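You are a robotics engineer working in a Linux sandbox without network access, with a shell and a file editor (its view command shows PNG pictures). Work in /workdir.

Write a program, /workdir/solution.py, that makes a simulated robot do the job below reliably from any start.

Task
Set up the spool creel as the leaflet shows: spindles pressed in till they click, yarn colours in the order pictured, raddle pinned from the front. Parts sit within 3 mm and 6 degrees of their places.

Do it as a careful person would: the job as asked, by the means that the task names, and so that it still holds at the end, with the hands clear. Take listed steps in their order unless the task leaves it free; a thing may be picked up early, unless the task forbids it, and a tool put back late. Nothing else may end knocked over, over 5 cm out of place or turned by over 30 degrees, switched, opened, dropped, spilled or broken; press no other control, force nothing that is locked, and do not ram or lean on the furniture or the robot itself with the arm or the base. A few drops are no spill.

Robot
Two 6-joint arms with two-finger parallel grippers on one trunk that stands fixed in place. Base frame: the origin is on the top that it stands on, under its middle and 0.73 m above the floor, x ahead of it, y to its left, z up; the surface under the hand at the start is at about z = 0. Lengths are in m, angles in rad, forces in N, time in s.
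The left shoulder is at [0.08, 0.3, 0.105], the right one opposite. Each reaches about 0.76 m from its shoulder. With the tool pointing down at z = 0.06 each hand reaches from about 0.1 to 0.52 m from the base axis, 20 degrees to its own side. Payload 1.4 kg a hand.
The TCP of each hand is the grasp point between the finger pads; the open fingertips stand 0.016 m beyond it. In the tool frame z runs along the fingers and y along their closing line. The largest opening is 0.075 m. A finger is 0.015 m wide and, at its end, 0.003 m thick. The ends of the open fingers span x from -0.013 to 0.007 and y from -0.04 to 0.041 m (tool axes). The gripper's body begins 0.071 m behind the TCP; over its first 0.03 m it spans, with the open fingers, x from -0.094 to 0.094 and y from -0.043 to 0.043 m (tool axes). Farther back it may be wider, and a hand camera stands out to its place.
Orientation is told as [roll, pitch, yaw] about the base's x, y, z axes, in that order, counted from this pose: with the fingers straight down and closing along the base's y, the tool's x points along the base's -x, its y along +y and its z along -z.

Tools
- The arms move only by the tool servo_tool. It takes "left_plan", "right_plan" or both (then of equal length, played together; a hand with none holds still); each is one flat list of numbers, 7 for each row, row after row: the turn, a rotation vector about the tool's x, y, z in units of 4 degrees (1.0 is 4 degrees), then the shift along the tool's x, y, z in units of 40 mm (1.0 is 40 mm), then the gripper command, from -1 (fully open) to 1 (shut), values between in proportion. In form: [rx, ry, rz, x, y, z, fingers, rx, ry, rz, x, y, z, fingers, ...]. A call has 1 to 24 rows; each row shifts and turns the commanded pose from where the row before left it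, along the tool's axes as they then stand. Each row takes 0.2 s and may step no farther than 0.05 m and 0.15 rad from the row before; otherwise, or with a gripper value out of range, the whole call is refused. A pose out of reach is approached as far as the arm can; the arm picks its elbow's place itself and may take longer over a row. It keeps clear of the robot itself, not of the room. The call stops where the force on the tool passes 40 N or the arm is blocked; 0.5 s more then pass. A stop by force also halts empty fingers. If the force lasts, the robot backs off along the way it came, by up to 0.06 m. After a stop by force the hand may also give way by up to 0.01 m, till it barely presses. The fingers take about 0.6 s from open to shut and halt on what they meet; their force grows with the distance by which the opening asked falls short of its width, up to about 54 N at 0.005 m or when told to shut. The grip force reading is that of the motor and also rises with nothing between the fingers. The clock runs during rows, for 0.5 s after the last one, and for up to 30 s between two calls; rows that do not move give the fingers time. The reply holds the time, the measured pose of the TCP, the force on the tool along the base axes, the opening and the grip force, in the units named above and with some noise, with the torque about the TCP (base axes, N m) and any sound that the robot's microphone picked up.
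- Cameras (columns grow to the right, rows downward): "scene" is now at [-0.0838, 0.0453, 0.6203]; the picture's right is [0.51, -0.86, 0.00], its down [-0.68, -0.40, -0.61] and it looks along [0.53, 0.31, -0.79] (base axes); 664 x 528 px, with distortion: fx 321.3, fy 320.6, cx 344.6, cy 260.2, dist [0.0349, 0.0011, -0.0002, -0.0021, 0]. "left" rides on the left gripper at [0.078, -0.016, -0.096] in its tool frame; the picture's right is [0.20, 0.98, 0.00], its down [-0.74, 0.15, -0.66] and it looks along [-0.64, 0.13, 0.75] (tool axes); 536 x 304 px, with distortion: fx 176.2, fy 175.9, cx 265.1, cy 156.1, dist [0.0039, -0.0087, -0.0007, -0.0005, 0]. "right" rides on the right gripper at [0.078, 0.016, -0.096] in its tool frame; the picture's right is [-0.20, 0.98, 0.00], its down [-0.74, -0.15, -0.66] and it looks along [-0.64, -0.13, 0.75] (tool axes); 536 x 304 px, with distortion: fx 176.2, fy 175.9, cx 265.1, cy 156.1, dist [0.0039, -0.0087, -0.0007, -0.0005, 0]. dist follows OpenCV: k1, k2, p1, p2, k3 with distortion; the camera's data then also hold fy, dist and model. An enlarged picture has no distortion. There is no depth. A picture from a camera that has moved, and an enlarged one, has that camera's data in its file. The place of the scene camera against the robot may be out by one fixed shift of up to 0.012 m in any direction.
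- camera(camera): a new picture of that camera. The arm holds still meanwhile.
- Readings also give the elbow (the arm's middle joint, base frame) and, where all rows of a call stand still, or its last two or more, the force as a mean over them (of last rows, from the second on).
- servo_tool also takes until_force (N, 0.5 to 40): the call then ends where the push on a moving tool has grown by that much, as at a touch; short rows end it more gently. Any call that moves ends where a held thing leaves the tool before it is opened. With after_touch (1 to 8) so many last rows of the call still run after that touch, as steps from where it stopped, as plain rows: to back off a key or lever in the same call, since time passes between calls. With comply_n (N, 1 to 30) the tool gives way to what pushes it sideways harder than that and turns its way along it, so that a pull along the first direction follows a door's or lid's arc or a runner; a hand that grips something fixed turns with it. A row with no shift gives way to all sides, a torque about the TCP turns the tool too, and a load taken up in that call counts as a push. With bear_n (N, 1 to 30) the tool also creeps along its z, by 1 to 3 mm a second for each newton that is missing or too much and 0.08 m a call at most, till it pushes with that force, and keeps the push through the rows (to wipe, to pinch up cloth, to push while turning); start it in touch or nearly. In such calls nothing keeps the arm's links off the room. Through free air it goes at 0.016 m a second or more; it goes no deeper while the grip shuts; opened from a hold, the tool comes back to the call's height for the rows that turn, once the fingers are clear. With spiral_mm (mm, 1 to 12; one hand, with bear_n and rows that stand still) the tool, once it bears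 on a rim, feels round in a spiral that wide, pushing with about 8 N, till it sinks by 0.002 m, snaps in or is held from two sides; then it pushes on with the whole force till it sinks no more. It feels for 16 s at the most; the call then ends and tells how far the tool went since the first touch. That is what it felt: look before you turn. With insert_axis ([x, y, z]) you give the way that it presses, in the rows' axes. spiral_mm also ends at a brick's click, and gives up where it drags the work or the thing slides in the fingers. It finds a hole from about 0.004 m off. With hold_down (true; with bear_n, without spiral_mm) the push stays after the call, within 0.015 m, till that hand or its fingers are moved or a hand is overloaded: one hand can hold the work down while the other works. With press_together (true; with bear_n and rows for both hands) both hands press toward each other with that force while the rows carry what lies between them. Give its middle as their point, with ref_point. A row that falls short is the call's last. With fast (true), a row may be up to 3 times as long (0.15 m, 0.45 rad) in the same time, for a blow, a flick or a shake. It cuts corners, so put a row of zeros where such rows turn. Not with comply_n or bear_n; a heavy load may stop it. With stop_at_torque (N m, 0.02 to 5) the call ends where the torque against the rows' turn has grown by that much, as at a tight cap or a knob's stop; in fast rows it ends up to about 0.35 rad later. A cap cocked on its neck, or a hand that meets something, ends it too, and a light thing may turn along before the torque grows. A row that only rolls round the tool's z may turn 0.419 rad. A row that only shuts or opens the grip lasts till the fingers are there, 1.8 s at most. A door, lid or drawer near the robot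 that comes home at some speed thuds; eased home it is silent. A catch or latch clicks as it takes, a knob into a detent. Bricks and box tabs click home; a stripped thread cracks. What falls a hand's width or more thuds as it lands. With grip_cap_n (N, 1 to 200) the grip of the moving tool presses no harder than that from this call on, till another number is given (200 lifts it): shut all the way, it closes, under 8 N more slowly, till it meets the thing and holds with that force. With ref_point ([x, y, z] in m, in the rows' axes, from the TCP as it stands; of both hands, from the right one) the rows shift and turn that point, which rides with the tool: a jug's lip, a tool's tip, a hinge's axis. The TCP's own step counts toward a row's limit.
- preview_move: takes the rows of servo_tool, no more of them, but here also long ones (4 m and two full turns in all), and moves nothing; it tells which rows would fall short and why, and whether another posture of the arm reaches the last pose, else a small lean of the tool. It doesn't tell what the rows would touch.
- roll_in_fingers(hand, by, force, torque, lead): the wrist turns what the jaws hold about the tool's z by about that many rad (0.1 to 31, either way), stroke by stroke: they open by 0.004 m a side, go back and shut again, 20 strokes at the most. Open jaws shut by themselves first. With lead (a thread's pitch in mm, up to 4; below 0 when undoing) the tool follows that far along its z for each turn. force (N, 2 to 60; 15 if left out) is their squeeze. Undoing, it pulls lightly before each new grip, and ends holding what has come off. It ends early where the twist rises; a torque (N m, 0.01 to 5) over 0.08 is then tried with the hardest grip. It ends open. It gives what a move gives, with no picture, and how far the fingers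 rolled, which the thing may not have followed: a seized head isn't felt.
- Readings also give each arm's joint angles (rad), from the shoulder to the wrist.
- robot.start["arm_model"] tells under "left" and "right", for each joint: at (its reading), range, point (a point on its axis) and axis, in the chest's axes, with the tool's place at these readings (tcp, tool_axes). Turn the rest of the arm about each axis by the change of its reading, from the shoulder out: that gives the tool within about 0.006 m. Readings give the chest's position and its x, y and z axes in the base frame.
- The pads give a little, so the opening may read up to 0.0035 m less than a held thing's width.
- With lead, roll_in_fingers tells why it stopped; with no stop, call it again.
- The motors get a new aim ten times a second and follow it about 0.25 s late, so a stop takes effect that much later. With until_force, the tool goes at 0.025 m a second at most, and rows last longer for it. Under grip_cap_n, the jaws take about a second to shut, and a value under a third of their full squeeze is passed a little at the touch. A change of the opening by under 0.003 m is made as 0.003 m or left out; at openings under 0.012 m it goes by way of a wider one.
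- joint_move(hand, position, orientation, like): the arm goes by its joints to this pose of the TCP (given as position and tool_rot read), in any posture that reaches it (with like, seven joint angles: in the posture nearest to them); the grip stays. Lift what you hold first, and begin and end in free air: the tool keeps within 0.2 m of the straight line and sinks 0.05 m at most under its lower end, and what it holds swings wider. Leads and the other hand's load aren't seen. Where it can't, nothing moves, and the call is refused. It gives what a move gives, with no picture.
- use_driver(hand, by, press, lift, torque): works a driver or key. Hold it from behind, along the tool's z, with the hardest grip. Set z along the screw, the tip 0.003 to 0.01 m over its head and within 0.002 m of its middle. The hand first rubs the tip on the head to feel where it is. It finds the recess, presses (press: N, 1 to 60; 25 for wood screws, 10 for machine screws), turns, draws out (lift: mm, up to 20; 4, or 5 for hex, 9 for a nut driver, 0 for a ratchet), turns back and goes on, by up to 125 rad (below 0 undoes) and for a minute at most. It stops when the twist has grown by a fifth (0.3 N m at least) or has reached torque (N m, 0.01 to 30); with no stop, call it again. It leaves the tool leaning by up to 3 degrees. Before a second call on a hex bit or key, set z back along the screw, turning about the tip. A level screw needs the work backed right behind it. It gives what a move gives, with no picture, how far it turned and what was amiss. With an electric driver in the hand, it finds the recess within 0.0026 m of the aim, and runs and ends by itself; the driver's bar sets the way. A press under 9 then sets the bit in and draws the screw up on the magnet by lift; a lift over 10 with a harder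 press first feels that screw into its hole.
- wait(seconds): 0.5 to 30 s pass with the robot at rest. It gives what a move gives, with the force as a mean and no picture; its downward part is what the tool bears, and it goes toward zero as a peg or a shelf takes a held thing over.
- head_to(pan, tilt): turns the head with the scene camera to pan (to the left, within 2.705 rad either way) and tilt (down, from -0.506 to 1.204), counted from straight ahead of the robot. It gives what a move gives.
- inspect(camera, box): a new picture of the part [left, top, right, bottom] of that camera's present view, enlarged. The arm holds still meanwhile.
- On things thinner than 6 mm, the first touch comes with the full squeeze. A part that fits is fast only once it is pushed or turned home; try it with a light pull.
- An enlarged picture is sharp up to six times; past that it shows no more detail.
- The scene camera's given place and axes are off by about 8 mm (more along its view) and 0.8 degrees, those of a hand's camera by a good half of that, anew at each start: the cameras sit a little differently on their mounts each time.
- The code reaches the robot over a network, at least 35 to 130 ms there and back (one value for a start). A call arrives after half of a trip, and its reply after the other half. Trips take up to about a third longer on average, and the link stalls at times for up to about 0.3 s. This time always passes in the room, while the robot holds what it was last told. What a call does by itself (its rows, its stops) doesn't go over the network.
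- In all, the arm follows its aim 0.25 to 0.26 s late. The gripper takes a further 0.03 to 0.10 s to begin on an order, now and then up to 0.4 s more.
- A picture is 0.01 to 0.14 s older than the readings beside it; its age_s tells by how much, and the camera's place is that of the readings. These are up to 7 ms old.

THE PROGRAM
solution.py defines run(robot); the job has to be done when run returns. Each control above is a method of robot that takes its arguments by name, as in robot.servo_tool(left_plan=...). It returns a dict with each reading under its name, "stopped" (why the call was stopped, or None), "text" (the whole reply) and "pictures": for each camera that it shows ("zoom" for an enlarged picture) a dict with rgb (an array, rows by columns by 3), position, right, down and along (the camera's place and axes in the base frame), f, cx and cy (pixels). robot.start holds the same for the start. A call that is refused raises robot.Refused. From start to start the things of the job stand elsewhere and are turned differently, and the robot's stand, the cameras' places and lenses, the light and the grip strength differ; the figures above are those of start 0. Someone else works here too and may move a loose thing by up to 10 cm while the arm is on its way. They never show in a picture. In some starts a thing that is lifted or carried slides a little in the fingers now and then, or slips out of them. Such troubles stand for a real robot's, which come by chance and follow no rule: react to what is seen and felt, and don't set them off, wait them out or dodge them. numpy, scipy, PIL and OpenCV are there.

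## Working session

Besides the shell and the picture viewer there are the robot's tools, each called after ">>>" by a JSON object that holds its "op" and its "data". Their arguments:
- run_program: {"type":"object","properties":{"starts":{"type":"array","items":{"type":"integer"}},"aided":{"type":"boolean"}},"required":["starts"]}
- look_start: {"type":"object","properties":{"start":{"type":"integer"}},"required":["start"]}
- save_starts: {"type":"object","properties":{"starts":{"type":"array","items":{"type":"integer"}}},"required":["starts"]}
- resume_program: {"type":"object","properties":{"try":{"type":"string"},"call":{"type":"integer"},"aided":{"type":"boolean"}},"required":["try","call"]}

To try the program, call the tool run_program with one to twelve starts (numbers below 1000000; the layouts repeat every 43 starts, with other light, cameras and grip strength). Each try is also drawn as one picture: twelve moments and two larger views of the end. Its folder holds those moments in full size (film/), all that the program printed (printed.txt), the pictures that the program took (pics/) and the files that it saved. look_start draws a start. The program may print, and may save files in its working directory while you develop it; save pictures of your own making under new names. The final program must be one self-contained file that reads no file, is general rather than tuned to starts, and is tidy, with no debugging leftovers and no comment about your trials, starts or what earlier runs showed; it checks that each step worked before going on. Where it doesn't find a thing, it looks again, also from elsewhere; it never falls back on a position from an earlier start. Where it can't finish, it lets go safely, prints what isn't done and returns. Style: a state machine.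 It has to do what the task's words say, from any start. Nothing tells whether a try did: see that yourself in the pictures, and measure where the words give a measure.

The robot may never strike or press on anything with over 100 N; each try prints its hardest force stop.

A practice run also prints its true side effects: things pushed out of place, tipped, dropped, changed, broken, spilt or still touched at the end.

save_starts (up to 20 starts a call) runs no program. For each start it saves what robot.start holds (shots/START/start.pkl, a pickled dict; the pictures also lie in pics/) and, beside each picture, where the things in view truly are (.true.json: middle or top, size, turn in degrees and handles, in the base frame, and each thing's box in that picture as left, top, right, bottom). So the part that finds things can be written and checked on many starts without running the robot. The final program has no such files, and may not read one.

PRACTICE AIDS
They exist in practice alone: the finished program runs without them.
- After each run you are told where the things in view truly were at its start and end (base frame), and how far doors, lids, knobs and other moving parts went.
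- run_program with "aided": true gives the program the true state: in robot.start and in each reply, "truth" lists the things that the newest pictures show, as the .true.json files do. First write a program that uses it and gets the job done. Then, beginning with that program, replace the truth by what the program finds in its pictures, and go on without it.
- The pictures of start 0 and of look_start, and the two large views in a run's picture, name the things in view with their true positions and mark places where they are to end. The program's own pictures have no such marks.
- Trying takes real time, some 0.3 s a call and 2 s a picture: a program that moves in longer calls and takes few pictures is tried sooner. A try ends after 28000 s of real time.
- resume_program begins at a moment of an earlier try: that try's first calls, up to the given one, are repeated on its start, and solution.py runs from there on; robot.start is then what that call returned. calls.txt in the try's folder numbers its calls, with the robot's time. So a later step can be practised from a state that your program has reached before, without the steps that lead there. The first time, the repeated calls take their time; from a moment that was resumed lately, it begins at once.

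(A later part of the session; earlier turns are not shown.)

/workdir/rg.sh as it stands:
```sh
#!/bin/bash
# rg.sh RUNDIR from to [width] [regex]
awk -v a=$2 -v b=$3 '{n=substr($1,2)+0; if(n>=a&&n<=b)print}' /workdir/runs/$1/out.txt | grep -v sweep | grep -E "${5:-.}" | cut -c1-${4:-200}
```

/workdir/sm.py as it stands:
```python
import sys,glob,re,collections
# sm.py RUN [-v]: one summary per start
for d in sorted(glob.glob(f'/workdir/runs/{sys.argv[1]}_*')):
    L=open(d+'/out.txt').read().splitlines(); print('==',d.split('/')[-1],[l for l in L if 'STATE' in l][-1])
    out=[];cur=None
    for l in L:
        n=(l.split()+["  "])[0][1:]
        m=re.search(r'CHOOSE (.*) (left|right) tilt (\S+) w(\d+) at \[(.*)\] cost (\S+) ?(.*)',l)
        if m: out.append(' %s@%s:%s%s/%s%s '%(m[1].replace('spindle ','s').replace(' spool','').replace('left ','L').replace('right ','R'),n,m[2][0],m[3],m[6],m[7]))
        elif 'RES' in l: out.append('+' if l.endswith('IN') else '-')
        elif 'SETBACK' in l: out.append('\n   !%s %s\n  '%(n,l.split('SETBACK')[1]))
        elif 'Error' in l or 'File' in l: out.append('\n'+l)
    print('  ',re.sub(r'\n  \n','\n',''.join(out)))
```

>>> {"op": "run_program", "data": {"starts": [126,44,98,56,52,43,57,65,66,67], "aided": true}}

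```text
start 126: the program ran to its end; ended at 486 s after 375 calls; force stops 1, the hardest at 43 N; side effects: none; picture: runs/046_start126/film.png
truly, at the start (base frame, m): blue warp spool middle [0.275, 0.714, 0.034], turned -56.0 degrees; orange warp spool middle [0.105, 0.528, 0.034], turned -106.0 degrees; cream warp spool middle [0.342, 0.785, 0.034], turned -82.0 degrees; green warp spool middle [0.109, 0.778, 0.034], turned -118.0 degrees; yellow warp spool middle [0.287, 0.64, 0.034], turned -175.0 degrees; red warp spool middle [0.355, 0.669, 0.034], turned -73.0 degrees; forked post middle [0.137, -0.074, 0.043], turned 155.0 degrees; forked post middle [0.484, 0.067, 0.043], turned 179.0 degrees; raddle middle [0.408, 0.41, 0.027], turned -90.0 degrees; locking pin middle [0.196, 0.057, 0.028], turned -90.0 degrees; locking pin middle [0.196, 0.003, 0.028], turned -90.0 degrees; spool spindle middle [0.313, 0.18, 0.057], turned -90.0 degrees; spool spindle middle [0.313, 0.11, 0.057], turned -90.0 degrees; spool spindle middle [0.313, 0.04, 0.057], turned -90.0 degrees; spool spindle middle [0.383, 0.18, 0.057], turned -90.0 degrees; spool spindle middle [0.383, 0.11, 0.057], turned -90.0 degrees
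truly, at the end (base frame, m): green warp spool middle [0.109, 0.778, 0.034], turned -118.0 degrees; yellow warp spool middle [0.287, 0.64, 0.034], turned -175.0 degrees; red warp spool middle [0.355, 0.669, 0.034], turned -73.0 degrees; forked post middle [0.196, 0.275, 0.051], turned -90.0 degrees; forked post middle [0.196, 0.545, 0.051], turned -90.0 degrees; raddle middle [0.197, 0.409, 0.085], turned -90.0 degrees; locking pin middle [0.029, 0.065, 0.008], turned -5.0 degrees; spool spindle middle [0.313, 0.18, 0.057], turned -90.0 degrees; spool spindle middle [0.313, 0.11, 0.057], turned -90.0 degrees; spool spindle middle [0.313, 0.04, 0.057], turned -90.0 degrees; spool spindle middle [0.383, 0.18, 0.057], turned -90.0 degrees; spool spindle middle [0.383, 0.11, 0.057], turned -90.0 degrees; spool spindle middle [0.383, 0.04, 0.057], turned -90.0 degrees; creel base middle [0.258, 0.41, 0.012], turned -90.0 degrees; spindle gear middle [0.213, -0.12, 0.071], turned -90.0 degrees; spacer middle [0.293, -0.12, 0.019], turned -90.0 degrees
Setback in 'insert': the hand met something
Setback in 'set_down': the pin is not where it was
Setback in 'plan': no grasp gets a part to the right pin
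Setback in 'plan': no grasp gets a part to the right pin
stopped for practice

start 44: the program ran to its end; ended at 453 s after 322 calls; force stops 0; side effects: none; picture: runs/046_start44/film.png
truly, at the start (base frame, m): blue warp spool middle [0.269, 0.616, 0.034], turned -89.0 degrees; orange warp spool middle [0.051, 0.518, 0.034], turned 61.0 degrees; cream warp spool middle [0.372, 0.621, 0.034], turned -70.0 degrees; green warp spool middle [0.042, 0.651, 0.034], turned -163.0 degrees; yellow warp spool middle [0.155, 0.558, 0.034], turned -98.0 degrees; red warp spool middle [0.321, 0.522, 0.034], turned 85.0 degrees; forked post middle [0.126, 0.035, 0.043], turned -140.0 degrees; forked post middle [0.252, -0.169, 0.043], turned 3.0 degrees; raddle middle [0.385, 0.35, 0.025], turned -91.0 degrees; locking pin middle [0.196, -0.043, 0.028], turned -90.0 degrees; locking pin middle [0.196, -0.097, 0.028], turned -90.0 degrees; spool spindle middle [0.313, 0.08, 0.057], turned -90.0 degrees; spool spindle middle [0.313, 0.01, 0.057], turned -90.0 degrees; spool spindle middle [0.313, -0.06, 0.057], turned -90.0 degrees; spool spindle middle [0.383, 0.08, 0.057], turned -90.0 degrees; spool spindle middle [0.383, 0.01, 0.057], turned -90.0 degrees
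truly, at the end (base frame, m): blue warp spool middle [0.269, 0.616, 0.034], turned -89.0 degrees; cream warp spool middle [0.372, 0.621, 0.034], turned -70.0 degrees; yellow warp spool middle [0.155, 0.558, 0.034], turned -98.0 degrees; red warp spool middle [0.321, 0.522, 0.034], turned 85.0 degrees; forked post middle [0.196, 0.445, 0.051], turned -89.0 degrees; forked post middle [0.196, 0.175, 0.051], turned 90.0 degrees; raddle middle [0.196, 0.31, 0.085], turned 90.0 degrees; locking pin middle [0.178, 0.175, 0.08], turned -90.0 degrees; locking pin middle [0.174, 0.446, 0.08], turned -94.0 degrees; spool spindle middle [0.313, 0.08, 0.057], turned -90.0 degrees; spool spindle middle [0.313, 0.01, 0.057], turned -90.0 degrees; spool spindle middle [0.313, -0.06, 0.057], turned -90.0 degrees; spool spindle middle [0.383, 0.08, 0.057], turned -90.0 degrees; spool spindle middle [0.383, 0.01, 0.057], turned -90.0 degrees; spool spindle middle [0.383, -0.06, 0.057], turned -90.0 degrees; purple warp spool middle [0.183, 0.63, 0.034], turned -90.0 degrees
The creel is set up.

start 98: the program ran to its end; ended at 691 s after 376 calls; force stops 0; side effects: none; picture: runs/046_start98/film.png
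truly, at the start (base frame, m): blue warp spool middle [0.274, 0.636, 0.034], turned -72.0 degrees; orange warp spool middle [0.191, 0.55, 0.034], turned -88.0 degrees; cream warp spool middle [0.42, 0.624, 0.034], turned 146.0 degrees; green warp spool middle [0.164, 0.702, 0.034], turned -65.0 degrees; yellow warp spool middle [0.287, 0.548, 0.034], turned 106.0 degrees; red warp spool middle [0.386, 0.543, 0.034], turned -114.0 degrees; forked post middle [0.271, -0.162, 0.043], turned -6.0 degrees; forked post middle [0.457, 0.016, 0.043], turned -122.0 degrees; raddle middle [0.408, 0.31, 0.027], turned -90.0 degrees; locking pin middle [0.196, -0.043, 0.028], turned -90.0 degrees; locking pin middle [0.196, -0.097, 0.028], turned -90.0 degrees; spool spindle middle [0.313, 0.08, 0.057], turned -90.0 degrees; spool spindle middle [0.313, 0.01, 0.057], turned -90.0 degrees; spool spindle middle [0.313, -0.06, 0.057], turned -90.0 degrees; spool spindle middle [0.383, 0.08, 0.057], turned -90.0 degrees; spool spindle middle [0.383, 0.01, 0.057], turned -90.0 degrees
truly, at the end (base frame, m): blue warp spool middle [0.274, 0.636, 0.034], turned -72.0 degrees; orange warp spool middle [0.191, 0.55, 0.034], turned -88.0 degrees; cream warp spool middle [0.42, 0.624, 0.034], turned 146.0 degrees; green warp spool middle [0.164, 0.702, 0.034], turned -65.0 degrees; yellow warp spool middle [0.287, 0.548, 0.034], turned 106.0 degrees; red warp spool middle [0.386, 0.543, 0.034], turned -114.0 degrees; forked post middle [0.196, 0.445, 0.051], turned 89.0 degrees; forked post middle [0.196, 0.175, 0.051], turned -91.0 degrees; raddle middle [0.408, 0.31, 0.027], turned -90.0 degrees; locking pin middle [0.196, -0.043, 0.028], turned -90.0 degrees; locking pin middle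 [0.196, -0.097, 0.028], turned -90.0 degrees; spool spindle middle [0.313, 0.08, 0.057], turned -90.0 degrees; spool spindle middle [0.313, 0.01, 0.057], turned -90.0 degrees; spool spindle middle [0.313, -0.06, 0.057], turned -90.0 degrees; spool spindle middle [0.383, 0.08, 0.057], turned -90.0 degrees; spool spindle middle [0.383, 0.01, 0.057], turned -90.0 degrees
Setback in 'search': no part for the raddle is to be found
Setback in 'reach': the raddle is not where it was
Setback in 'plan': no grasp gets a part to the raddle
Setback in 'plan': no grasp gets a part to the raddle
stopped for practice

start 56: the program ran to its end; ended at 365 s after 269 calls; force stops 0; side effects: none; picture: runs/046_start56/film.png
truly, at the start (base frame, m): blue warp spool middle [0.33, 0.278, 0.034], turned -102.0 degrees; orange warp spool middle [0.115, 0.159, 0.034], turned -90.0 degrees; cream warp spool middle [0.503, 0.288, 0.034], turned -123.0 degrees; green warp spool middle [0.204, 0.386, 0.034], turned 161.0 degrees; yellow warp spool middle [0.186, 0.192, 0.034], turned -99.0 degrees; red warp spool middle [0.361, 0.18, 0.034], turned -102.0 degrees; forked post middle [0.131, -0.208, 0.043], turned 168.0 degrees; forked post middle [0.118, -0.056, 0.043], turned -23.0 degrees; raddle middle [0.497, -0.027, 0.025], turned -87.0 degrees; locking pin middle [0.246, -0.393, 0.028], turned -90.0 degrees; locking pin middle [0.246, -0.447, 0.028], turned -90.0 degrees; spool spindle middle [0.363, -0.27, 0.057], turned -90.0 degrees; spool spindle middle [0.363, -0.34, 0.057], turned -90.0 degrees; spool spindle middle [0.363, -0.41, 0.057], turned -90.0 degrees; spool spindle middle [0.433, -0.27, 0.057], turned -90.0 degrees; spool spindle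 middle [0.433, -0.34, 0.057], turned -90.0 degrees
truly, at the end (base frame, m): blue warp spool middle [0.33, 0.278, 0.034], turned -102.0 degrees; orange warp spool middle [0.115, 0.159, 0.034], turned -90.0 degrees; cream warp spool middle [0.503, 0.288, 0.034], turned -123.0 degrees; green warp spool middle [0.204, 0.386, 0.034], turned 161.0 degrees; yellow warp spool middle [0.186, 0.192, 0.034], turned -99.0 degrees; red warp spool middle [0.361, 0.18, 0.034], turned -102.0 degrees; forked post middle [0.246, -0.175, 0.051], turned -90.0 degrees; forked post middle [0.246, 0.095, 0.051], turned 89.0 degrees; raddle middle [0.246, -0.039, 0.085], turned -90.0 degrees; locking pin middle [0.246, -0.393, 0.028], turned -90.0 degrees; locking pin middle [0.228, 0.096, 0.08], turned -92.0 degrees; spool spindle middle [0.363, -0.27, 0.057], turned -90.0 degrees; spool spindle middle [0.363, -0.34, 0.057], turned -90.0 degrees; spool spindle middle [0.363, -0.41, 0.057], turned -90.0 degrees; spool spindle middle [0.433, -0.27, 0.057], turned -90.0 degrees; spool spindle middle [0.433, -0.34, 0.057], turned -90.0 degrees
Setback in 'insert': the pin doesn't go home
Setback in 'plan': no grasp gets a part to the right pin
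Setback in 'plan': no grasp gets a part to the right pin
Setback in 'plan': no grasp gets a part to the right pin
stopped for practice

start 52: the program ran to its end; ended at 426 s after 318 calls; force stops 0; side effects: none; picture: runs/046_start52/film.png
truly, at the start (base frame, m): blue warp spool middle [0.322, 0.078, 0.034], turned -79.0 degrees; orange warp spool middle [0.103, -0.07, 0.034], turned -110.0 degrees; cream warp spool middle [0.48, 0.005, 0.034], turned -64.0 degrees; green warp spool middle [0.159, 0.05, 0.034], turned -88.0 degrees; yellow warp spool middle [0.329, -0.022, 0.034], turned -85.0 degrees; red warp spool middle [0.396, -0.01, 0.034], turned -91.0 degrees; forked post middle [0.152, -0.169, 0.043], turned -20.0 degrees; forked post middle [0.148, -0.426, 0.043], turned 131.0 degrees; raddle middle [0.431, -0.24, 0.025], turned -94.0 degrees; locking pin middle [0.246, -0.593, 0.028], turned -90.0 degrees; locking pin middle [0.246, -0.647, 0.028], turned -90.0 degrees; spool spindle middle [0.363, -0.47, 0.057], turned -90.0 degrees; spool spindle middle [0.363, -0.54, 0.057], turned -90.0 degrees; spool spindle middle [0.363, -0.61, 0.057], turned -90.0 degrees; spool spindle middle [0.433, -0.47, 0.057], turned -90.0 degrees; spool spindle middle [0.433, -0.54, 0.057], turned -90.0 degrees
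truly, at the end (base frame, m): blue warp spool middle [0.322, 0.078, 0.034], turned -79.0 degrees; orange warp spool middle [0.103, -0.07, 0.034], turned -110.0 degrees; cream warp spool middle [0.48, 0.005, 0.034], turned -64.0 degrees; green warp spool middle [0.159, 0.05, 0.034], turned -88.0 degrees; yellow warp spool middle [0.329, -0.022, 0.034], turned -85.0 degrees; red warp spool middle [0.396, -0.01, 0.034], turned -91.0 degrees; forked post middle [0.246, -0.105, 0.051], turned 90.0 degrees; forked post middle [0.246, -0.375, 0.051], turned 90.0 degrees; raddle middle [0.246, -0.239, 0.085], turned -90.0 degrees; locking pin middle [0.24, -0.105, 0.081], turned -90.0 degrees; locking pin middle [0.246, -0.647, 0.028], turned -90.0 degrees; spool spindle middle [0.363, -0.47, 0.057], turned -90.0 degrees; spool spindle middle [0.363, -0.54, 0.057], turned -90.0 degrees; spool spindle middle [0.363, -0.61, 0.057], turned -90.0 degrees; spool spindle middle [0.433, -0.47, 0.057], turned -90.0 degrees; spool spindle middle [0.433, -0.54, 0.057], turned -90.0 degrees
Setback in 'reach': the arm was stopped on its way
Setback in 'reach': there is no room for the fingers at the pin
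Setback in 'reach': there is no room for the fingers at the pin
Setback in 'plan': no grasp gets a part to the right pin
stopped for practice

start 43: the program ran to its end; ended at 452 s after 346 calls; force stops 0; side effects: none; picture: runs/046_start43/film.png
truly, at the start (base frame, m): blue warp spool middle [0.327, 0.695, 0.034], turned -92.0 degrees; orange warp spool middle [0.136, 0.556, 0.034], turned -98.0 degrees; cream warp spool middle [0.49, 0.687, 0.034], turned -93.0 degrees; green warp spool middle [0.102, 0.663, 0.034], turned 119.0 degrees; yellow warp spool middle [0.268, 0.574, 0.034], turned -91.0 degrees; red warp spool middle [0.506, 0.609, 0.034], turned 124.0 degrees; forked post middle [0.45, -0.089, 0.043], turned 79.0 degrees; forked post middle [0.247, -0.087, 0.043], turned 136.0 degrees; raddle middle [0.458, 0.36, 0.027], turned -90.0 degrees; locking pin middle [0.246, 0.007, 0.028], turned -90.0 degrees; locking pin middle [0.246, -0.047, 0.028], turned -90.0 degrees; spool spindle middle [0.363, 0.13, 0.057], turned -90.0 degrees; spool spindle middle [0.363, 0.06, 0.057], turned -90.0 degrees; spool spindle middle [0.363, -0.01, 0.057], turned -90.0 degrees; spool spindle middle [0.433, 0.13, 0.057], turned -90.0 degrees; spool spindle middle [0.433, 0.06, 0.057], turned -90.0 degrees
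truly, at the end (base frame, m): blue warp spool middle [0.327, 0.695, 0.034], turned -92.0 degrees; orange warp spool middle [0.136, 0.556, 0.034], turned -98.0 degrees; cream warp spool middle [0.49, 0.687, 0.034], turned -93.0 degrees; yellow warp spool middle [0.268, 0.574, 0.034], turned -91.0 degrees; red warp spool middle [0.506, 0.609, 0.034], turned 124.0 degrees; forked post middle [0.246, 0.225, 0.051], turned 90.0 degrees; forked post middle [0.247, 0.495, 0.051], turned -90.0 degrees; raddle middle [0.246, 0.361, 0.085], turned -90.0 degrees; locking pin middle [0.235, 0.496, 0.081], turned -90.0 degrees; locking pin middle [0.246, -0.047, 0.028], turned -90.0 degrees; spool spindle middle [0.363, 0.13, 0.057], turned -90.0 degrees; spool spindle middle [0.363, 0.06, 0.057], turned -90.0 degrees; spool spindle middle [0.363, -0.01, 0.057], turned -90.0 degrees; spool spindle middle [0.433, 0.13, 0.057], turned -90.0 degrees; spool spindle middle [0.433, 0.06, 0.057], turned -90.0 degrees; spool spindle middle [0.433, -0.01, 0.057], turned -90.0 degrees
Not done: left pin, right pin

start 57: the program ran to its end; ended at 205 s after 147 calls; force stops 0; side effects: none; picture: runs/046_start57/film.png
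truly, at the start (base frame, m): blue warp spool middle [0.307, 0.676, 0.034], turned -103.0 degrees; orange warp spool middle [0.162, 0.534, 0.034], turned -99.0 degrees; cream warp spool middle [0.518, 0.632, 0.034], turned -68.0 degrees; green warp spool middle [0.253, 0.777, 0.034], turned -56.0 degrees; yellow warp spool middle [0.283, 0.574, 0.034], turned -92.0 degrees; red warp spool middle [0.395, 0.589, 0.034], turned -101.0 degrees; forked post middle [0.313, 0.025, 0.043], turned -122.0 degrees; forked post middle [0.309, 0.113, 0.043], turned -55.0 degrees; raddle middle [0.458, 0.36, 0.027], turned -90.0 degrees; locking pin middle [0.246, 0.007, 0.028], turned -90.0 degrees; locking pin middle [0.246, -0.047, 0.028], turned -90.0 degrees; spool spindle middle [0.363, 0.13, 0.057], turned -90.0 degrees; spool spindle middle [0.363, 0.06, 0.057], turned -90.0 degrees; spool spindle middle [0.363, -0.01, 0.057], turned -90.0 degrees; spool spindle middle [0.433, 0.13, 0.057], turned -90.0 degrees; spool spindle middle [0.433, 0.06, 0.057], turned -90.0 degrees
truly, at the end (base frame, m): blue warp spool middle [0.307, 0.676, 0.034], turned -103.0 degrees; orange warp spool middle [0.162, 0.534, 0.034], turned -99.0 degrees; cream warp spool middle [0.518, 0.632, 0.034], turned -68.0 degrees; yellow warp spool middle [0.283, 0.574, 0.034], turned -92.0 degrees; red warp spool middle [0.395, 0.589, 0.034], turned -101.0 degrees; forked post middle [0.246, 0.225, 0.051], turned -90.0 degrees; forked post middle [0.246, 0.495, 0.051], turned -90.0 degrees; raddle middle [0.458, 0.36, 0.027], turned -90.0 degrees; locking pin middle [0.246, 0.007, 0.028], turned -90.0 degrees; locking pin middle [0.246, -0.047, 0.028], turned -90.0 degrees; spool spindle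 middle [0.363, 0.13, 0.057], turned -90.0 degrees; spool spindle middle [0.363, 0.06, 0.057], turned -90.0 degrees; spool spindle middle [0.363, -0.01, 0.057], turned -90.0 degrees; spool spindle middle [0.433, 0.13, 0.057], turned -90.0 degrees; spool spindle middle [0.433, 0.06, 0.057], turned -90.0 degrees; spool spindle middle [0.433, -0.01, 0.057], turned -90.0 degrees
Setback in 'plan': no grasp gets a part to the raddle
Setback in 'plan': no grasp gets a part to the raddle
Setback in 'plan': no grasp gets a part to the raddle
Setback in 'plan': no grasp gets a part to the raddle
stopped for practice

start 65: the program ran to its end; ended at 377 s after 270 calls; force stops 0; side effects: none; picture: runs/046_start65/film.png
truly, at the start (base frame, m): blue warp spool middle [0.312, 0.674, 0.034], turned -97.0 degrees; orange warp spool middle [0.104, 0.508, 0.034], turned -55.0 degrees; cream warp spool middle [0.409, 0.722, 0.034], turned -64.0 degrees; green warp spool middle [0.136, 0.684, 0.034], turned -76.0 degrees; yellow warp spool middle [0.315, 0.588, 0.034], turned -76.0 degrees; red warp spool middle [0.409, 0.572, 0.034], turned -95.0 degrees; forked post middle [0.362, -0.103, 0.043], turned 1.0 degrees; forked post middle [0.314, 0.015, 0.043], turned -51.0 degrees; raddle middle [0.458, 0.36, 0.027], turned -90.0 degrees; locking pin middle [0.246, 0.007, 0.028], turned -90.0 degrees; locking pin middle [0.246, -0.047, 0.028], turned -90.0 degrees; spool spindle middle [0.363, 0.13, 0.057], turned -90.0 degrees; spool spindle middle [0.363, 0.06, 0.057], turned -90.0 degrees; spool spindle middle [0.363, -0.01, 0.057], turned -90.0 degrees; spool spindle middle [0.433, 0.13, 0.057], turned -90.0 degrees; spool spindle middle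 [0.433, 0.06, 0.057], turned -90.0 degrees
truly, at the end (base frame, m): blue warp spool middle [0.312, 0.674, 0.034], turned -97.0 degrees; orange warp spool middle [0.104, 0.508, 0.034], turned -55.0 degrees; cream warp spool middle [0.409, 0.722, 0.034], turned -64.0 degrees; green warp spool middle [0.136, 0.684, 0.034], turned -76.0 degrees; yellow warp spool middle [0.315, 0.588, 0.034], turned -76.0 degrees; red warp spool middle [0.409, 0.572, 0.034], turned -95.0 degrees; forked post middle [0.246, 0.225, 0.051], turned 90.0 degrees; forked post middle [0.246, 0.495, 0.051], turned 90.0 degrees; raddle middle [0.246, 0.359, 0.085], turned 90.0 degrees; locking pin middle [0.246, 0.007, 0.028], turned -90.0 degrees; locking pin middle [0.246, -0.047, 0.028], turned -90.0 degrees; spool spindle middle [0.363, 0.13, 0.057], turned -90.0 degrees; spool spindle middle [0.363, 0.06, 0.057], turned -90.0 degrees; spool spindle middle [0.363, -0.01, 0.057], turned -90.0 degrees; spool spindle middle [0.433, 0.13, 0.057], turned -90.0 degrees; spool spindle middle [0.433, 0.06, 0.057], turned -90.0 degrees
Setback in 'plan': no grasp gets a part to the left pin
Setback in 'plan': no grasp gets a part to the right pin
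Setback in 'plan': no grasp gets a part to the left pin
Setback in 'plan': no grasp gets a part to the right pin
stopped for practice

start 66: the program ran to its end; ended at 740 s after 551 calls; force stops 0; side effects: none; picture: runs/046_start66/film.png
truly, at the start (base frame, m): blue warp spool middle [0.302, 0.681, 0.034], turned 52.0 degrees; orange warp spool middle [0.17, 0.494, 0.034], turned -93.0 degrees; cream warp spool middle [0.485, 0.665, 0.034], turned -83.0 degrees; green warp spool middle [0.118, 0.638, 0.034], turned -63.0 degrees; yellow warp spool middle [0.316, 0.598, 0.034], turned -113.0 degrees; red warp spool middle [0.391, 0.583, 0.034], turned -106.0 degrees; forked post middle [0.483, -0.04, 0.043], turned -160.0 degrees; forked post middle [0.203, 0.086, 0.043], turned -11.0 degrees; raddle middle [0.458, 0.36, 0.027], turned -90.0 degrees; locking pin middle [0.246, 0.007, 0.028], turned -90.0 degrees; locking pin middle [0.246, -0.047, 0.028], turned -90.0 degrees; spool spindle middle [0.363, 0.13, 0.057], turned -90.0 degrees; spool spindle middle [0.363, 0.06, 0.057], turned -90.0 degrees; spool spindle middle [0.363, -0.01, 0.057], turned -90.0 degrees; spool spindle middle [0.433, 0.13, 0.057], turned -90.0 degrees; spool spindle middle [0.433, 0.06, 0.057], turned -90.0 degrees
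truly, at the end (base frame, m): blue warp spool middle [0.302, 0.681, 0.034], turned 52.0 degrees; orange warp spool middle [0.17, 0.494, 0.034], turned -93.0 degrees; cream warp spool middle [0.485, 0.665, 0.034], turned -83.0 degrees; green warp spool middle [0.118, 0.638, 0.034], turned -63.0 degrees; yellow warp spool middle [0.316, 0.598, 0.034], turned -113.0 degrees; red warp spool middle [0.391, 0.583, 0.034], turned -106.0 degrees; forked post middle [0.246, 0.225, 0.051], turned -91.0 degrees; forked post middle [0.246, 0.495, 0.051], turned 90.0 degrees; raddle middle [0.247, 0.361, 0.085], turned -90.0 degrees; locking pin middle [0.237, 0.226, 0.081], turned -92.0 degrees; locking pin middle [0.238, 0.495, 0.081], turned -92.0 degrees; spool spindle middle [0.363, 0.13, 0.057], turned -90.0 degrees; spool spindle middle [0.363, 0.06, 0.057], turned -90.0 degrees; spool spindle middle [0.363, -0.01, 0.057], turned -90.0 degrees; spool spindle middle [0.433, 0.13, 0.057], turned -90.0 degrees; spool spindle middle [0.433, 0.06, 0.057], turned -90.0 degrees
Not done: right pin

start 67: the program ran to its end; ended at 419 s after 289 calls; force stops 0; side effects: none; picture: runs/046_start67/film.png
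truly, at the start (base frame, m): blue warp spool middle [0.335, 0.677, 0.034], turned -139.0 degrees; orange warp spool middle [0.152, 0.488, 0.034], turned -54.0 degrees; cream warp spool middle [0.474, 0.699, 0.034], turned -102.0 degrees; green warp spool middle [0.124, 0.725, 0.034], turned 177.0 degrees; yellow warp spool middle [0.243, 0.587, 0.034], turned -94.0 degrees; red warp spool middle [0.329, 0.6, 0.034], turned -128.0 degrees; forked post middle [0.114, 0.093, 0.043], turned 42.0 degrees; forked post middle [0.553, 0.123, 0.043], turned -176.0 degrees; raddle middle [0.458, 0.36, 0.027], turned -90.0 degrees; locking pin middle [0.246, 0.007, 0.028], turned -90.0 degrees; locking pin middle [0.246, -0.047, 0.028], turned -90.0 degrees; spool spindle middle [0.363, 0.13, 0.057], turned -90.0 degrees; spool spindle middle [0.363, 0.06, 0.057], turned -90.0 degrees; spool spindle middle [0.363, -0.01, 0.057], turned -90.0 degrees; spool spindle middle [0.433, 0.13, 0.057], turned -90.0 degrees; spool spindle middle [0.433, 0.06, 0.057], turned -90.0 degrees
truly, at the end (base frame, m): blue warp spool middle [0.335, 0.677, 0.034], turned -139.0 degrees; orange warp spool middle [0.152, 0.488, 0.034], turned -54.0 degrees; cream warp spool middle [0.474, 0.699, 0.034], turned -102.0 degrees; yellow warp spool middle [0.243, 0.587, 0.034], turned -94.0 degrees; red warp spool middle [0.329, 0.6, 0.034], turned -128.0 degrees; forked post middle [0.246, 0.495, 0.051], turned -89.0 degrees; forked post middle [0.246, 0.225, 0.051], turned 89.0 degrees; raddle middle [0.246, 0.361, 0.085], turned -90.0 degrees; locking pin middle [0.113, -0.128, 0.008], turned 40.0 degrees; locking pin middle [0.228, 0.226, 0.08], turned -90.0 degrees; spool spindle middle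 [0.363, 0.13, 0.057], turned -90.0 degrees; spool spindle middle [0.363, 0.06, 0.057], turned -90.0 degrees; spool spindle middle [0.363, -0.01, 0.057], turned -90.0 degrees; spool spindle middle [0.433, 0.13, 0.057], turned -90.0 degrees; spool spindle middle [0.433, 0.06, 0.057], turned -90.0 degrees; spool spindle middle [0.433, -0.01, 0.057], turned -90.0 degrees
Setback in 'reach': there is no room for the fingers at the pin
Setback in 'plan': no grasp gets a part to the left pin
Setback in 'plan': no grasp gets a part to the left pin
Setback in 'plan': no grasp gets a part to the left pin
stopped for practice
```

```bash
cd /workdir; python3 sm.py 046; grep -E "PUSH|pushed|FINAL pin|true lock|STATE (push|exam|rele)" runs/046_start44/out.txt | cut -c1-170
```

```text
== 046_start126 [375 485s] STATE recover cpu 109 wall 954 mem 409
    Lpost@42:l30/1.9 + Rpost@89:l-0/3.7 + raddle@136:l-0/2.3 ++ Lpin@182:l100/6.6 
   !229  insert the hand met something
  -+ Rpin@303:r100/6.1 
   !340  set_down the pin is not where it was
   !375  plan no grasp gets a part to the right pin
   !375  plan no grasp gets a part to the right pin
  
== 046_start43 [346 452s] STATE report cpu 88 wall 958 mem 303
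    Lpost@33:l45/1.9 + Rpost@79:l30/1.8 + raddle@124:l-0/2.4 -++ Lpin@192:l-70/6.1 +
== 046_start44 [322 453s] STATE report cpu 90 wall 924 mem 243
    Lpost@38:l-0/1.5 + Rpost@80:l45/2.7 + raddle@122:l-0/2.9 -++ Lpin@190:l-60/4.5 + Rpin@247:r100/5.6 +
== 046_start52 [318 426s] STATE recover cpu 101 wall 900 mem 314
    Lpost@33:r-0/1.6 + Rpost@69:r-15/2.9 + raddle@108:r-0/2.7 
   !109  reach the arm was stopped on its way
   raddle@109:r-0/2.8 ++ Lpin@157:r-50/3.7 -----+ Rpin@309:r-70/7.1 
   !314  reach there is no room for the fingers at the pin
   Rpin@314:r80/10.1via 
   !318  reach there is no room for the fingers at the pin
   !318  plan no grasp gets a part to the right pin
  
== 046_start56 [269 364s] STATE recover cpu 97 wall 788 mem 249
    Lpost@18:l15/2.1 + Rpost@70:r-0/5.2 + raddle@120:r15/2.8 ++ Lpin@180:r-60/4.4 +
   !215  insert the pin doesn't go home
  +
   !269  plan no grasp gets a part to the right pin
   !269  plan no grasp gets a part to the right pin
   !269  plan no grasp gets a part to the right pin
  
== 046_start57 [147 205s] STATE recover cpu 99 wall 630 mem 312
    Lpost@38:l30/2.6 --+ Rpost@110:l15/3.5 +
   !147  plan no grasp gets a part to the raddle
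   !147  plan no grasp gets a part to the raddle
   !147  plan no grasp gets a part to the raddle
   !147  plan no grasp gets a part to the raddle
  
== 046_start65 [270 377s] STATE recover cpu 89 wall 884 mem 313
    Lpost@40:l30/1.6 + Rpost@92:r30/2.1 --+ raddle@186:l-0/3.2 ++
   !270  plan no grasp gets a part to the left pin
   !270  plan no grasp gets a part to the right pin
   !270  plan no grasp gets a part to the left pin
   !270  plan no grasp gets a part to the right pin
  
== 046_start66 [551 740s] STATE report cpu 110 wall 1263 mem 306
    Lpost@38:l-0/1.4 --+ Rpost@104:r15/4.1via  Rpost@156:r30/1.4 -+ raddle@215:l-0/2.9 ++ Lpin@268:l90/7.8 ----+ Rpin@368:r90/4.4 +
== 046_start67 [289 419s] STATE recover cpu 98 wall 884 mem 304
    Lpost@38:l-0/1.8 + Rpost@79:l45/3.6 -+ raddle@139:l-0/2.4 ++ Lpin@189:l-70/12.9via  Lpin@220:r-90/12.0via 
   !237  reach there is no room for the fingers at the pin
   Rpin@238:r-70/5.8 +
   !289  plan no grasp gets a part to the left pin
   !289  plan no grasp gets a part to the left pin
   !289  plan no grasp gets a part to the left pin
  
== 046_start98 [376 690s] STATE recover cpu 261 wall 1098 mem 461
    Lpost@35:l30/2.1 + Rpost@94:l15/3.6 +
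   !258  search no part for the raddle is to be found
   raddle@319:r30/8.9via 
   !330  reach the raddle is not where it was
   !376  plan no grasp gets a part to the raddle
   !376  plan no grasp gets a part to the raddle
  
[76 125s] STATE release cpu 69 wall 429 mem 243
[118 173s] STATE release cpu 72 wall 518 mem 243
[186 249s] STATE release cpu 76 wall 684 mem 243
[204 271s]    true locking pin [196. -97.  28.] -89.0 93
[205 273s]    true locking pin [153. -95.  24.] -89.0 93
[208 275s]    true locking pin [ 156. -111.   94.] -87.0 89
[209 278s]    true locking pin [316. 347. 205.] -89.0 80
[210 284s]    true locking pin [147. 437. 226.] -90.0 92
[211 289s]    true locking pin [141. 444.  82.] -90.0 91
[214 291s]    true locking pin [152. 445.  81.] -90.0 91
[215 293s]    true locking pin [151. 445.  80.] -90.0 90
[216 294s]    true locking pin [152. 446.  81.] -90.0 90
[219 296s]    true locking pin [152. 445.  81.] -90.0 90
[220 296s]    true locking pin [160. 445.  82.] -90.0 90
[223 301s]    true locking pin [176. 445.  81.] -90.0 90
[225 304s]    true locking pin [174. 446.  81.] -90.0 90
[226 305s]    true locking pin [173. 446.  81.] -89.0 90
[227 306s]    true locking pin [173. 447.  81.] -89.0 90
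[229 307s] STATE release cpu 81 wall 756 mem 243
[230 307s]    true locking pin [172. 446.  80.] -90.0 96
[231 310s] STATE push cpu 81 wall 758 mem 243
[231 310s] PUSH left pin left tilt -60 w0 at [ 1.  0. 64.] cost 1.4
[240 315s]    true locking pin [173. 447.  80.] -93.0 97
[240 318s]    pushed [-8.06  0.63 14.03] F [-12.1  -7.   12.4]
[241 318s]    true locking pin [175. 447.  80.] -95.0 95
[242 324s]    true locking pin [175. 447.  81.] -95.0 95
[242 325s]    pushed [-4.24  3.16 13.13] F [-0.1 -0.2  5. ]
[243 325s]    true locking pin [174. 447.  80.] -96.0 95
[243 326s] STATE examine cpu 81 wall 780 mem 243
[247 330s] FINAL pin [-0.16 -0.01 -6.58] [ 0.   -0.03  0.08]
[270 369s]    true locking pin [152. -44.  25.] -90.0 93
[271 372s]    true locking pin [151. -44.  25.] -90.0 93
[272 372s]    true locking pin [151. -44.  24.] -90.0 93
[273 372s]    true locking pin [149. 168. 251.] -89.0 93
[274 376s]    true locking pin [140. 173.  80.] -90.0 91
[277 378s]    true locking pin [150. 176.  81.] -90.0 90
[278 380s]    true locking pin [151. 176.  81.] -90.0 90
[281 381s]    true locking pin [152. 174.  80.] -90.0 90
[282 382s]    true locking pin [152. 175.  81.] -90.0 90
[286 384s]    true locking pin [153. 175.  82.] -90.0 90
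[289 385s]    true locking pin [160. 173.  82.] -91.0 90
[289 385s]    true locking pin [174. 447.  80.] -95.0 96
[292 391s]    true locking pin [176. 173.  83.] -91.0 89
[292 391s]    true locking pin [174. 446.  80.] -94.0 96
[293 393s]    true locking pin [176. 173.  84.] -91.0 89
[294 394s]    true locking pin [176. 172.  82.] -91.0 89
[294 394s]    true locking pin [174. 446.  80.] -95.0 96
[297 396s] STATE release cpu 87 wall 869 mem 243
[298 396s]    true locking pin [176. 174.  80.] -87.0 95
[298 396s]    true locking pin [174. 446.  80.] -94.0 95
[299 399s] STATE push cpu 87 wall 872 mem 243
[299 399s] PUSH right pin right tilt 90 w0 at [-7.  0. 61.] cost 1.5
[309 405s]    true locking pin [180. 175.  82.] -91.0 92
[309 408s]    pushed [ 1.01 -4.66  8.42] F [-7.4 -4.8  2.9]
[310 408s]    true locking pin [179. 175.  81.] -90.0 93
[310 412s]    pushed [ 0.66 -3.54 10.92] F [-1.7 -5.7  0.6]
[311 412s]    true locking pin [178. 175.  80.] -90.0 94
[311 414s] STATE examine cpu 88 wall 895 mem 243
[319 442s] FINAL pin [-0.66  0.3  -6.58] [-0.    0.28  0.06]
```

```bash
cd /workdir && ./rg.sh 046_start44 220 247 230 | grep -v true | sed -E "s/\[\[\{.*//" | head -50; cat sh.py
```

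```text
[220 301s]    l 24 rows {'comply_n': 30} err [-0.32 -2.68 -1.7 ] [ -2   1  -3 -11   2  -9] F [-2.6 -0.4  0.2] w 14.2 g 59.6  
[222 301s]    pic 51 l f152 r8 post 0.87/97 pin 0.79/73 base 0.70/236 | [ 0.7  1.1  0.1  0.4 -0.3 -0.2] [ 0.   0.1  0.1 -0.   0.  -0. ] [ 0.  -0.   0.  -0.   0.1 -0.1]
[222 301s]    at [-0.13  0.5  28.88] [-0.08  0.06 -0.03] F [-2.6 -0.4  0.2]
[222 301s] RES pin 0 above -5.9 IN
[229 307s]    pic 52 l f152 r9 post 0.91/96 pin 0.85/70 base 0.82/188 | [ 0.1 -0.4 -0.2  0.1 -0.1  0.1] [-0.   0.1  0.1 -0.6 -0.2 -0.1] [-0.   0.  -0.  -0.  -0.1 -0.1]
[229 307s]    at [-1.37  1.48 16.99] [1.32 0.64 0.17] F [0.8 0.3 1.3]
[229 307s] STATE release cpu 81 wall 756 mem 243
[231 310s] STATE push cpu 81 wall 758 mem 243
[231 310s] PUSH left pin left tilt -60 w0 at [ 1.  0. 64.] cost 1.4
[234 314s]    l 2 rows {'comply_n': 30} err [ 0.07 -0.89  0.48] [-5 -3  4 -9  6 -9] F [0.5 1.1 3.1] w 0.0 g 44.6  
[235 315s]    l 2 rows {'comply_n': 30} err [ 1.69 -1.48  0.41] [ 7 -2  4 -8  4 -2] F [-2.   1.6  1.7] w 0.0 g 44.2  
[237 315s]    pic 53 l f152 r8 post 0.83/82 base 0.69/206 | [-0.2 -0.2 -0.3 -0.2 -0.   0.2] [ 0.  -0.   0.   0.5  0.1  0.4]
[239 315s]    pic 54 l f152 r8 post 0.87/82 base 0.68/203 | [ 0.1  0.  -0.2 -0.  -0.  -0. ] [0.  0.  0.  0.  0.1 0.1]
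[240 318s]    pushed [-8.06  0.63 14.03] F [-12.1  -7.   12.4]
[242 325s]    pushed [-4.24  3.16 13.13] F [-0.1 -0.2  5. ]
[243 326s] STATE examine cpu 81 wall 780 mem 243
[247 330s]    pic 55 l f152 r10 pin 0.63/94 post 0.80/181 base 0.79/213 | [-0.2 -0.5 -0.1 -0.1 -0.1 -0. ] [ 7.  -0.3 -0.1  0.  -0.   0.1] [ 0.  -0.1  0.   0.3  0.3 -0. ]
[247 330s] FINAL pin [-0.16 -0.01 -6.58] [ 0.   -0.03  0.08]
[247 330s] STATE choose cpu 82 wall 784 mem 243
[247 330s] STATE plan cpu 82 wall 784 mem 243
[247 330s] CHOOSE right pin right tilt 100 w16 at [ 0.  0. 51.] cost 5.6 
[247 330s] STATE reach cpu 83 wall 785 mem 243
import sys,glob,cv2,numpy as np
from tools import sheet
# sh.py RUN cols scale n1 n2 ...   (fit pictures)
d=sorted(glob.glob(f'/workdir/runs/{sys.argv[1]}*'))[-1] if sys.argv[1]!='-' else sorted(glob.glob('/workdir/runs/*'))[-1]
sheet([cv2.imread(f'{d}/fit{int(k):03d}.jpg')[:,:,::-1] for k in sys.argv[4:]],int(sys.argv[2]),'/workdir/view/a.png',float(sys.argv[3]))
```

```bash
cd /workdir && python3 sh.py 046_start44 1 0.8 52 54 55
```

```text
(no output)
```

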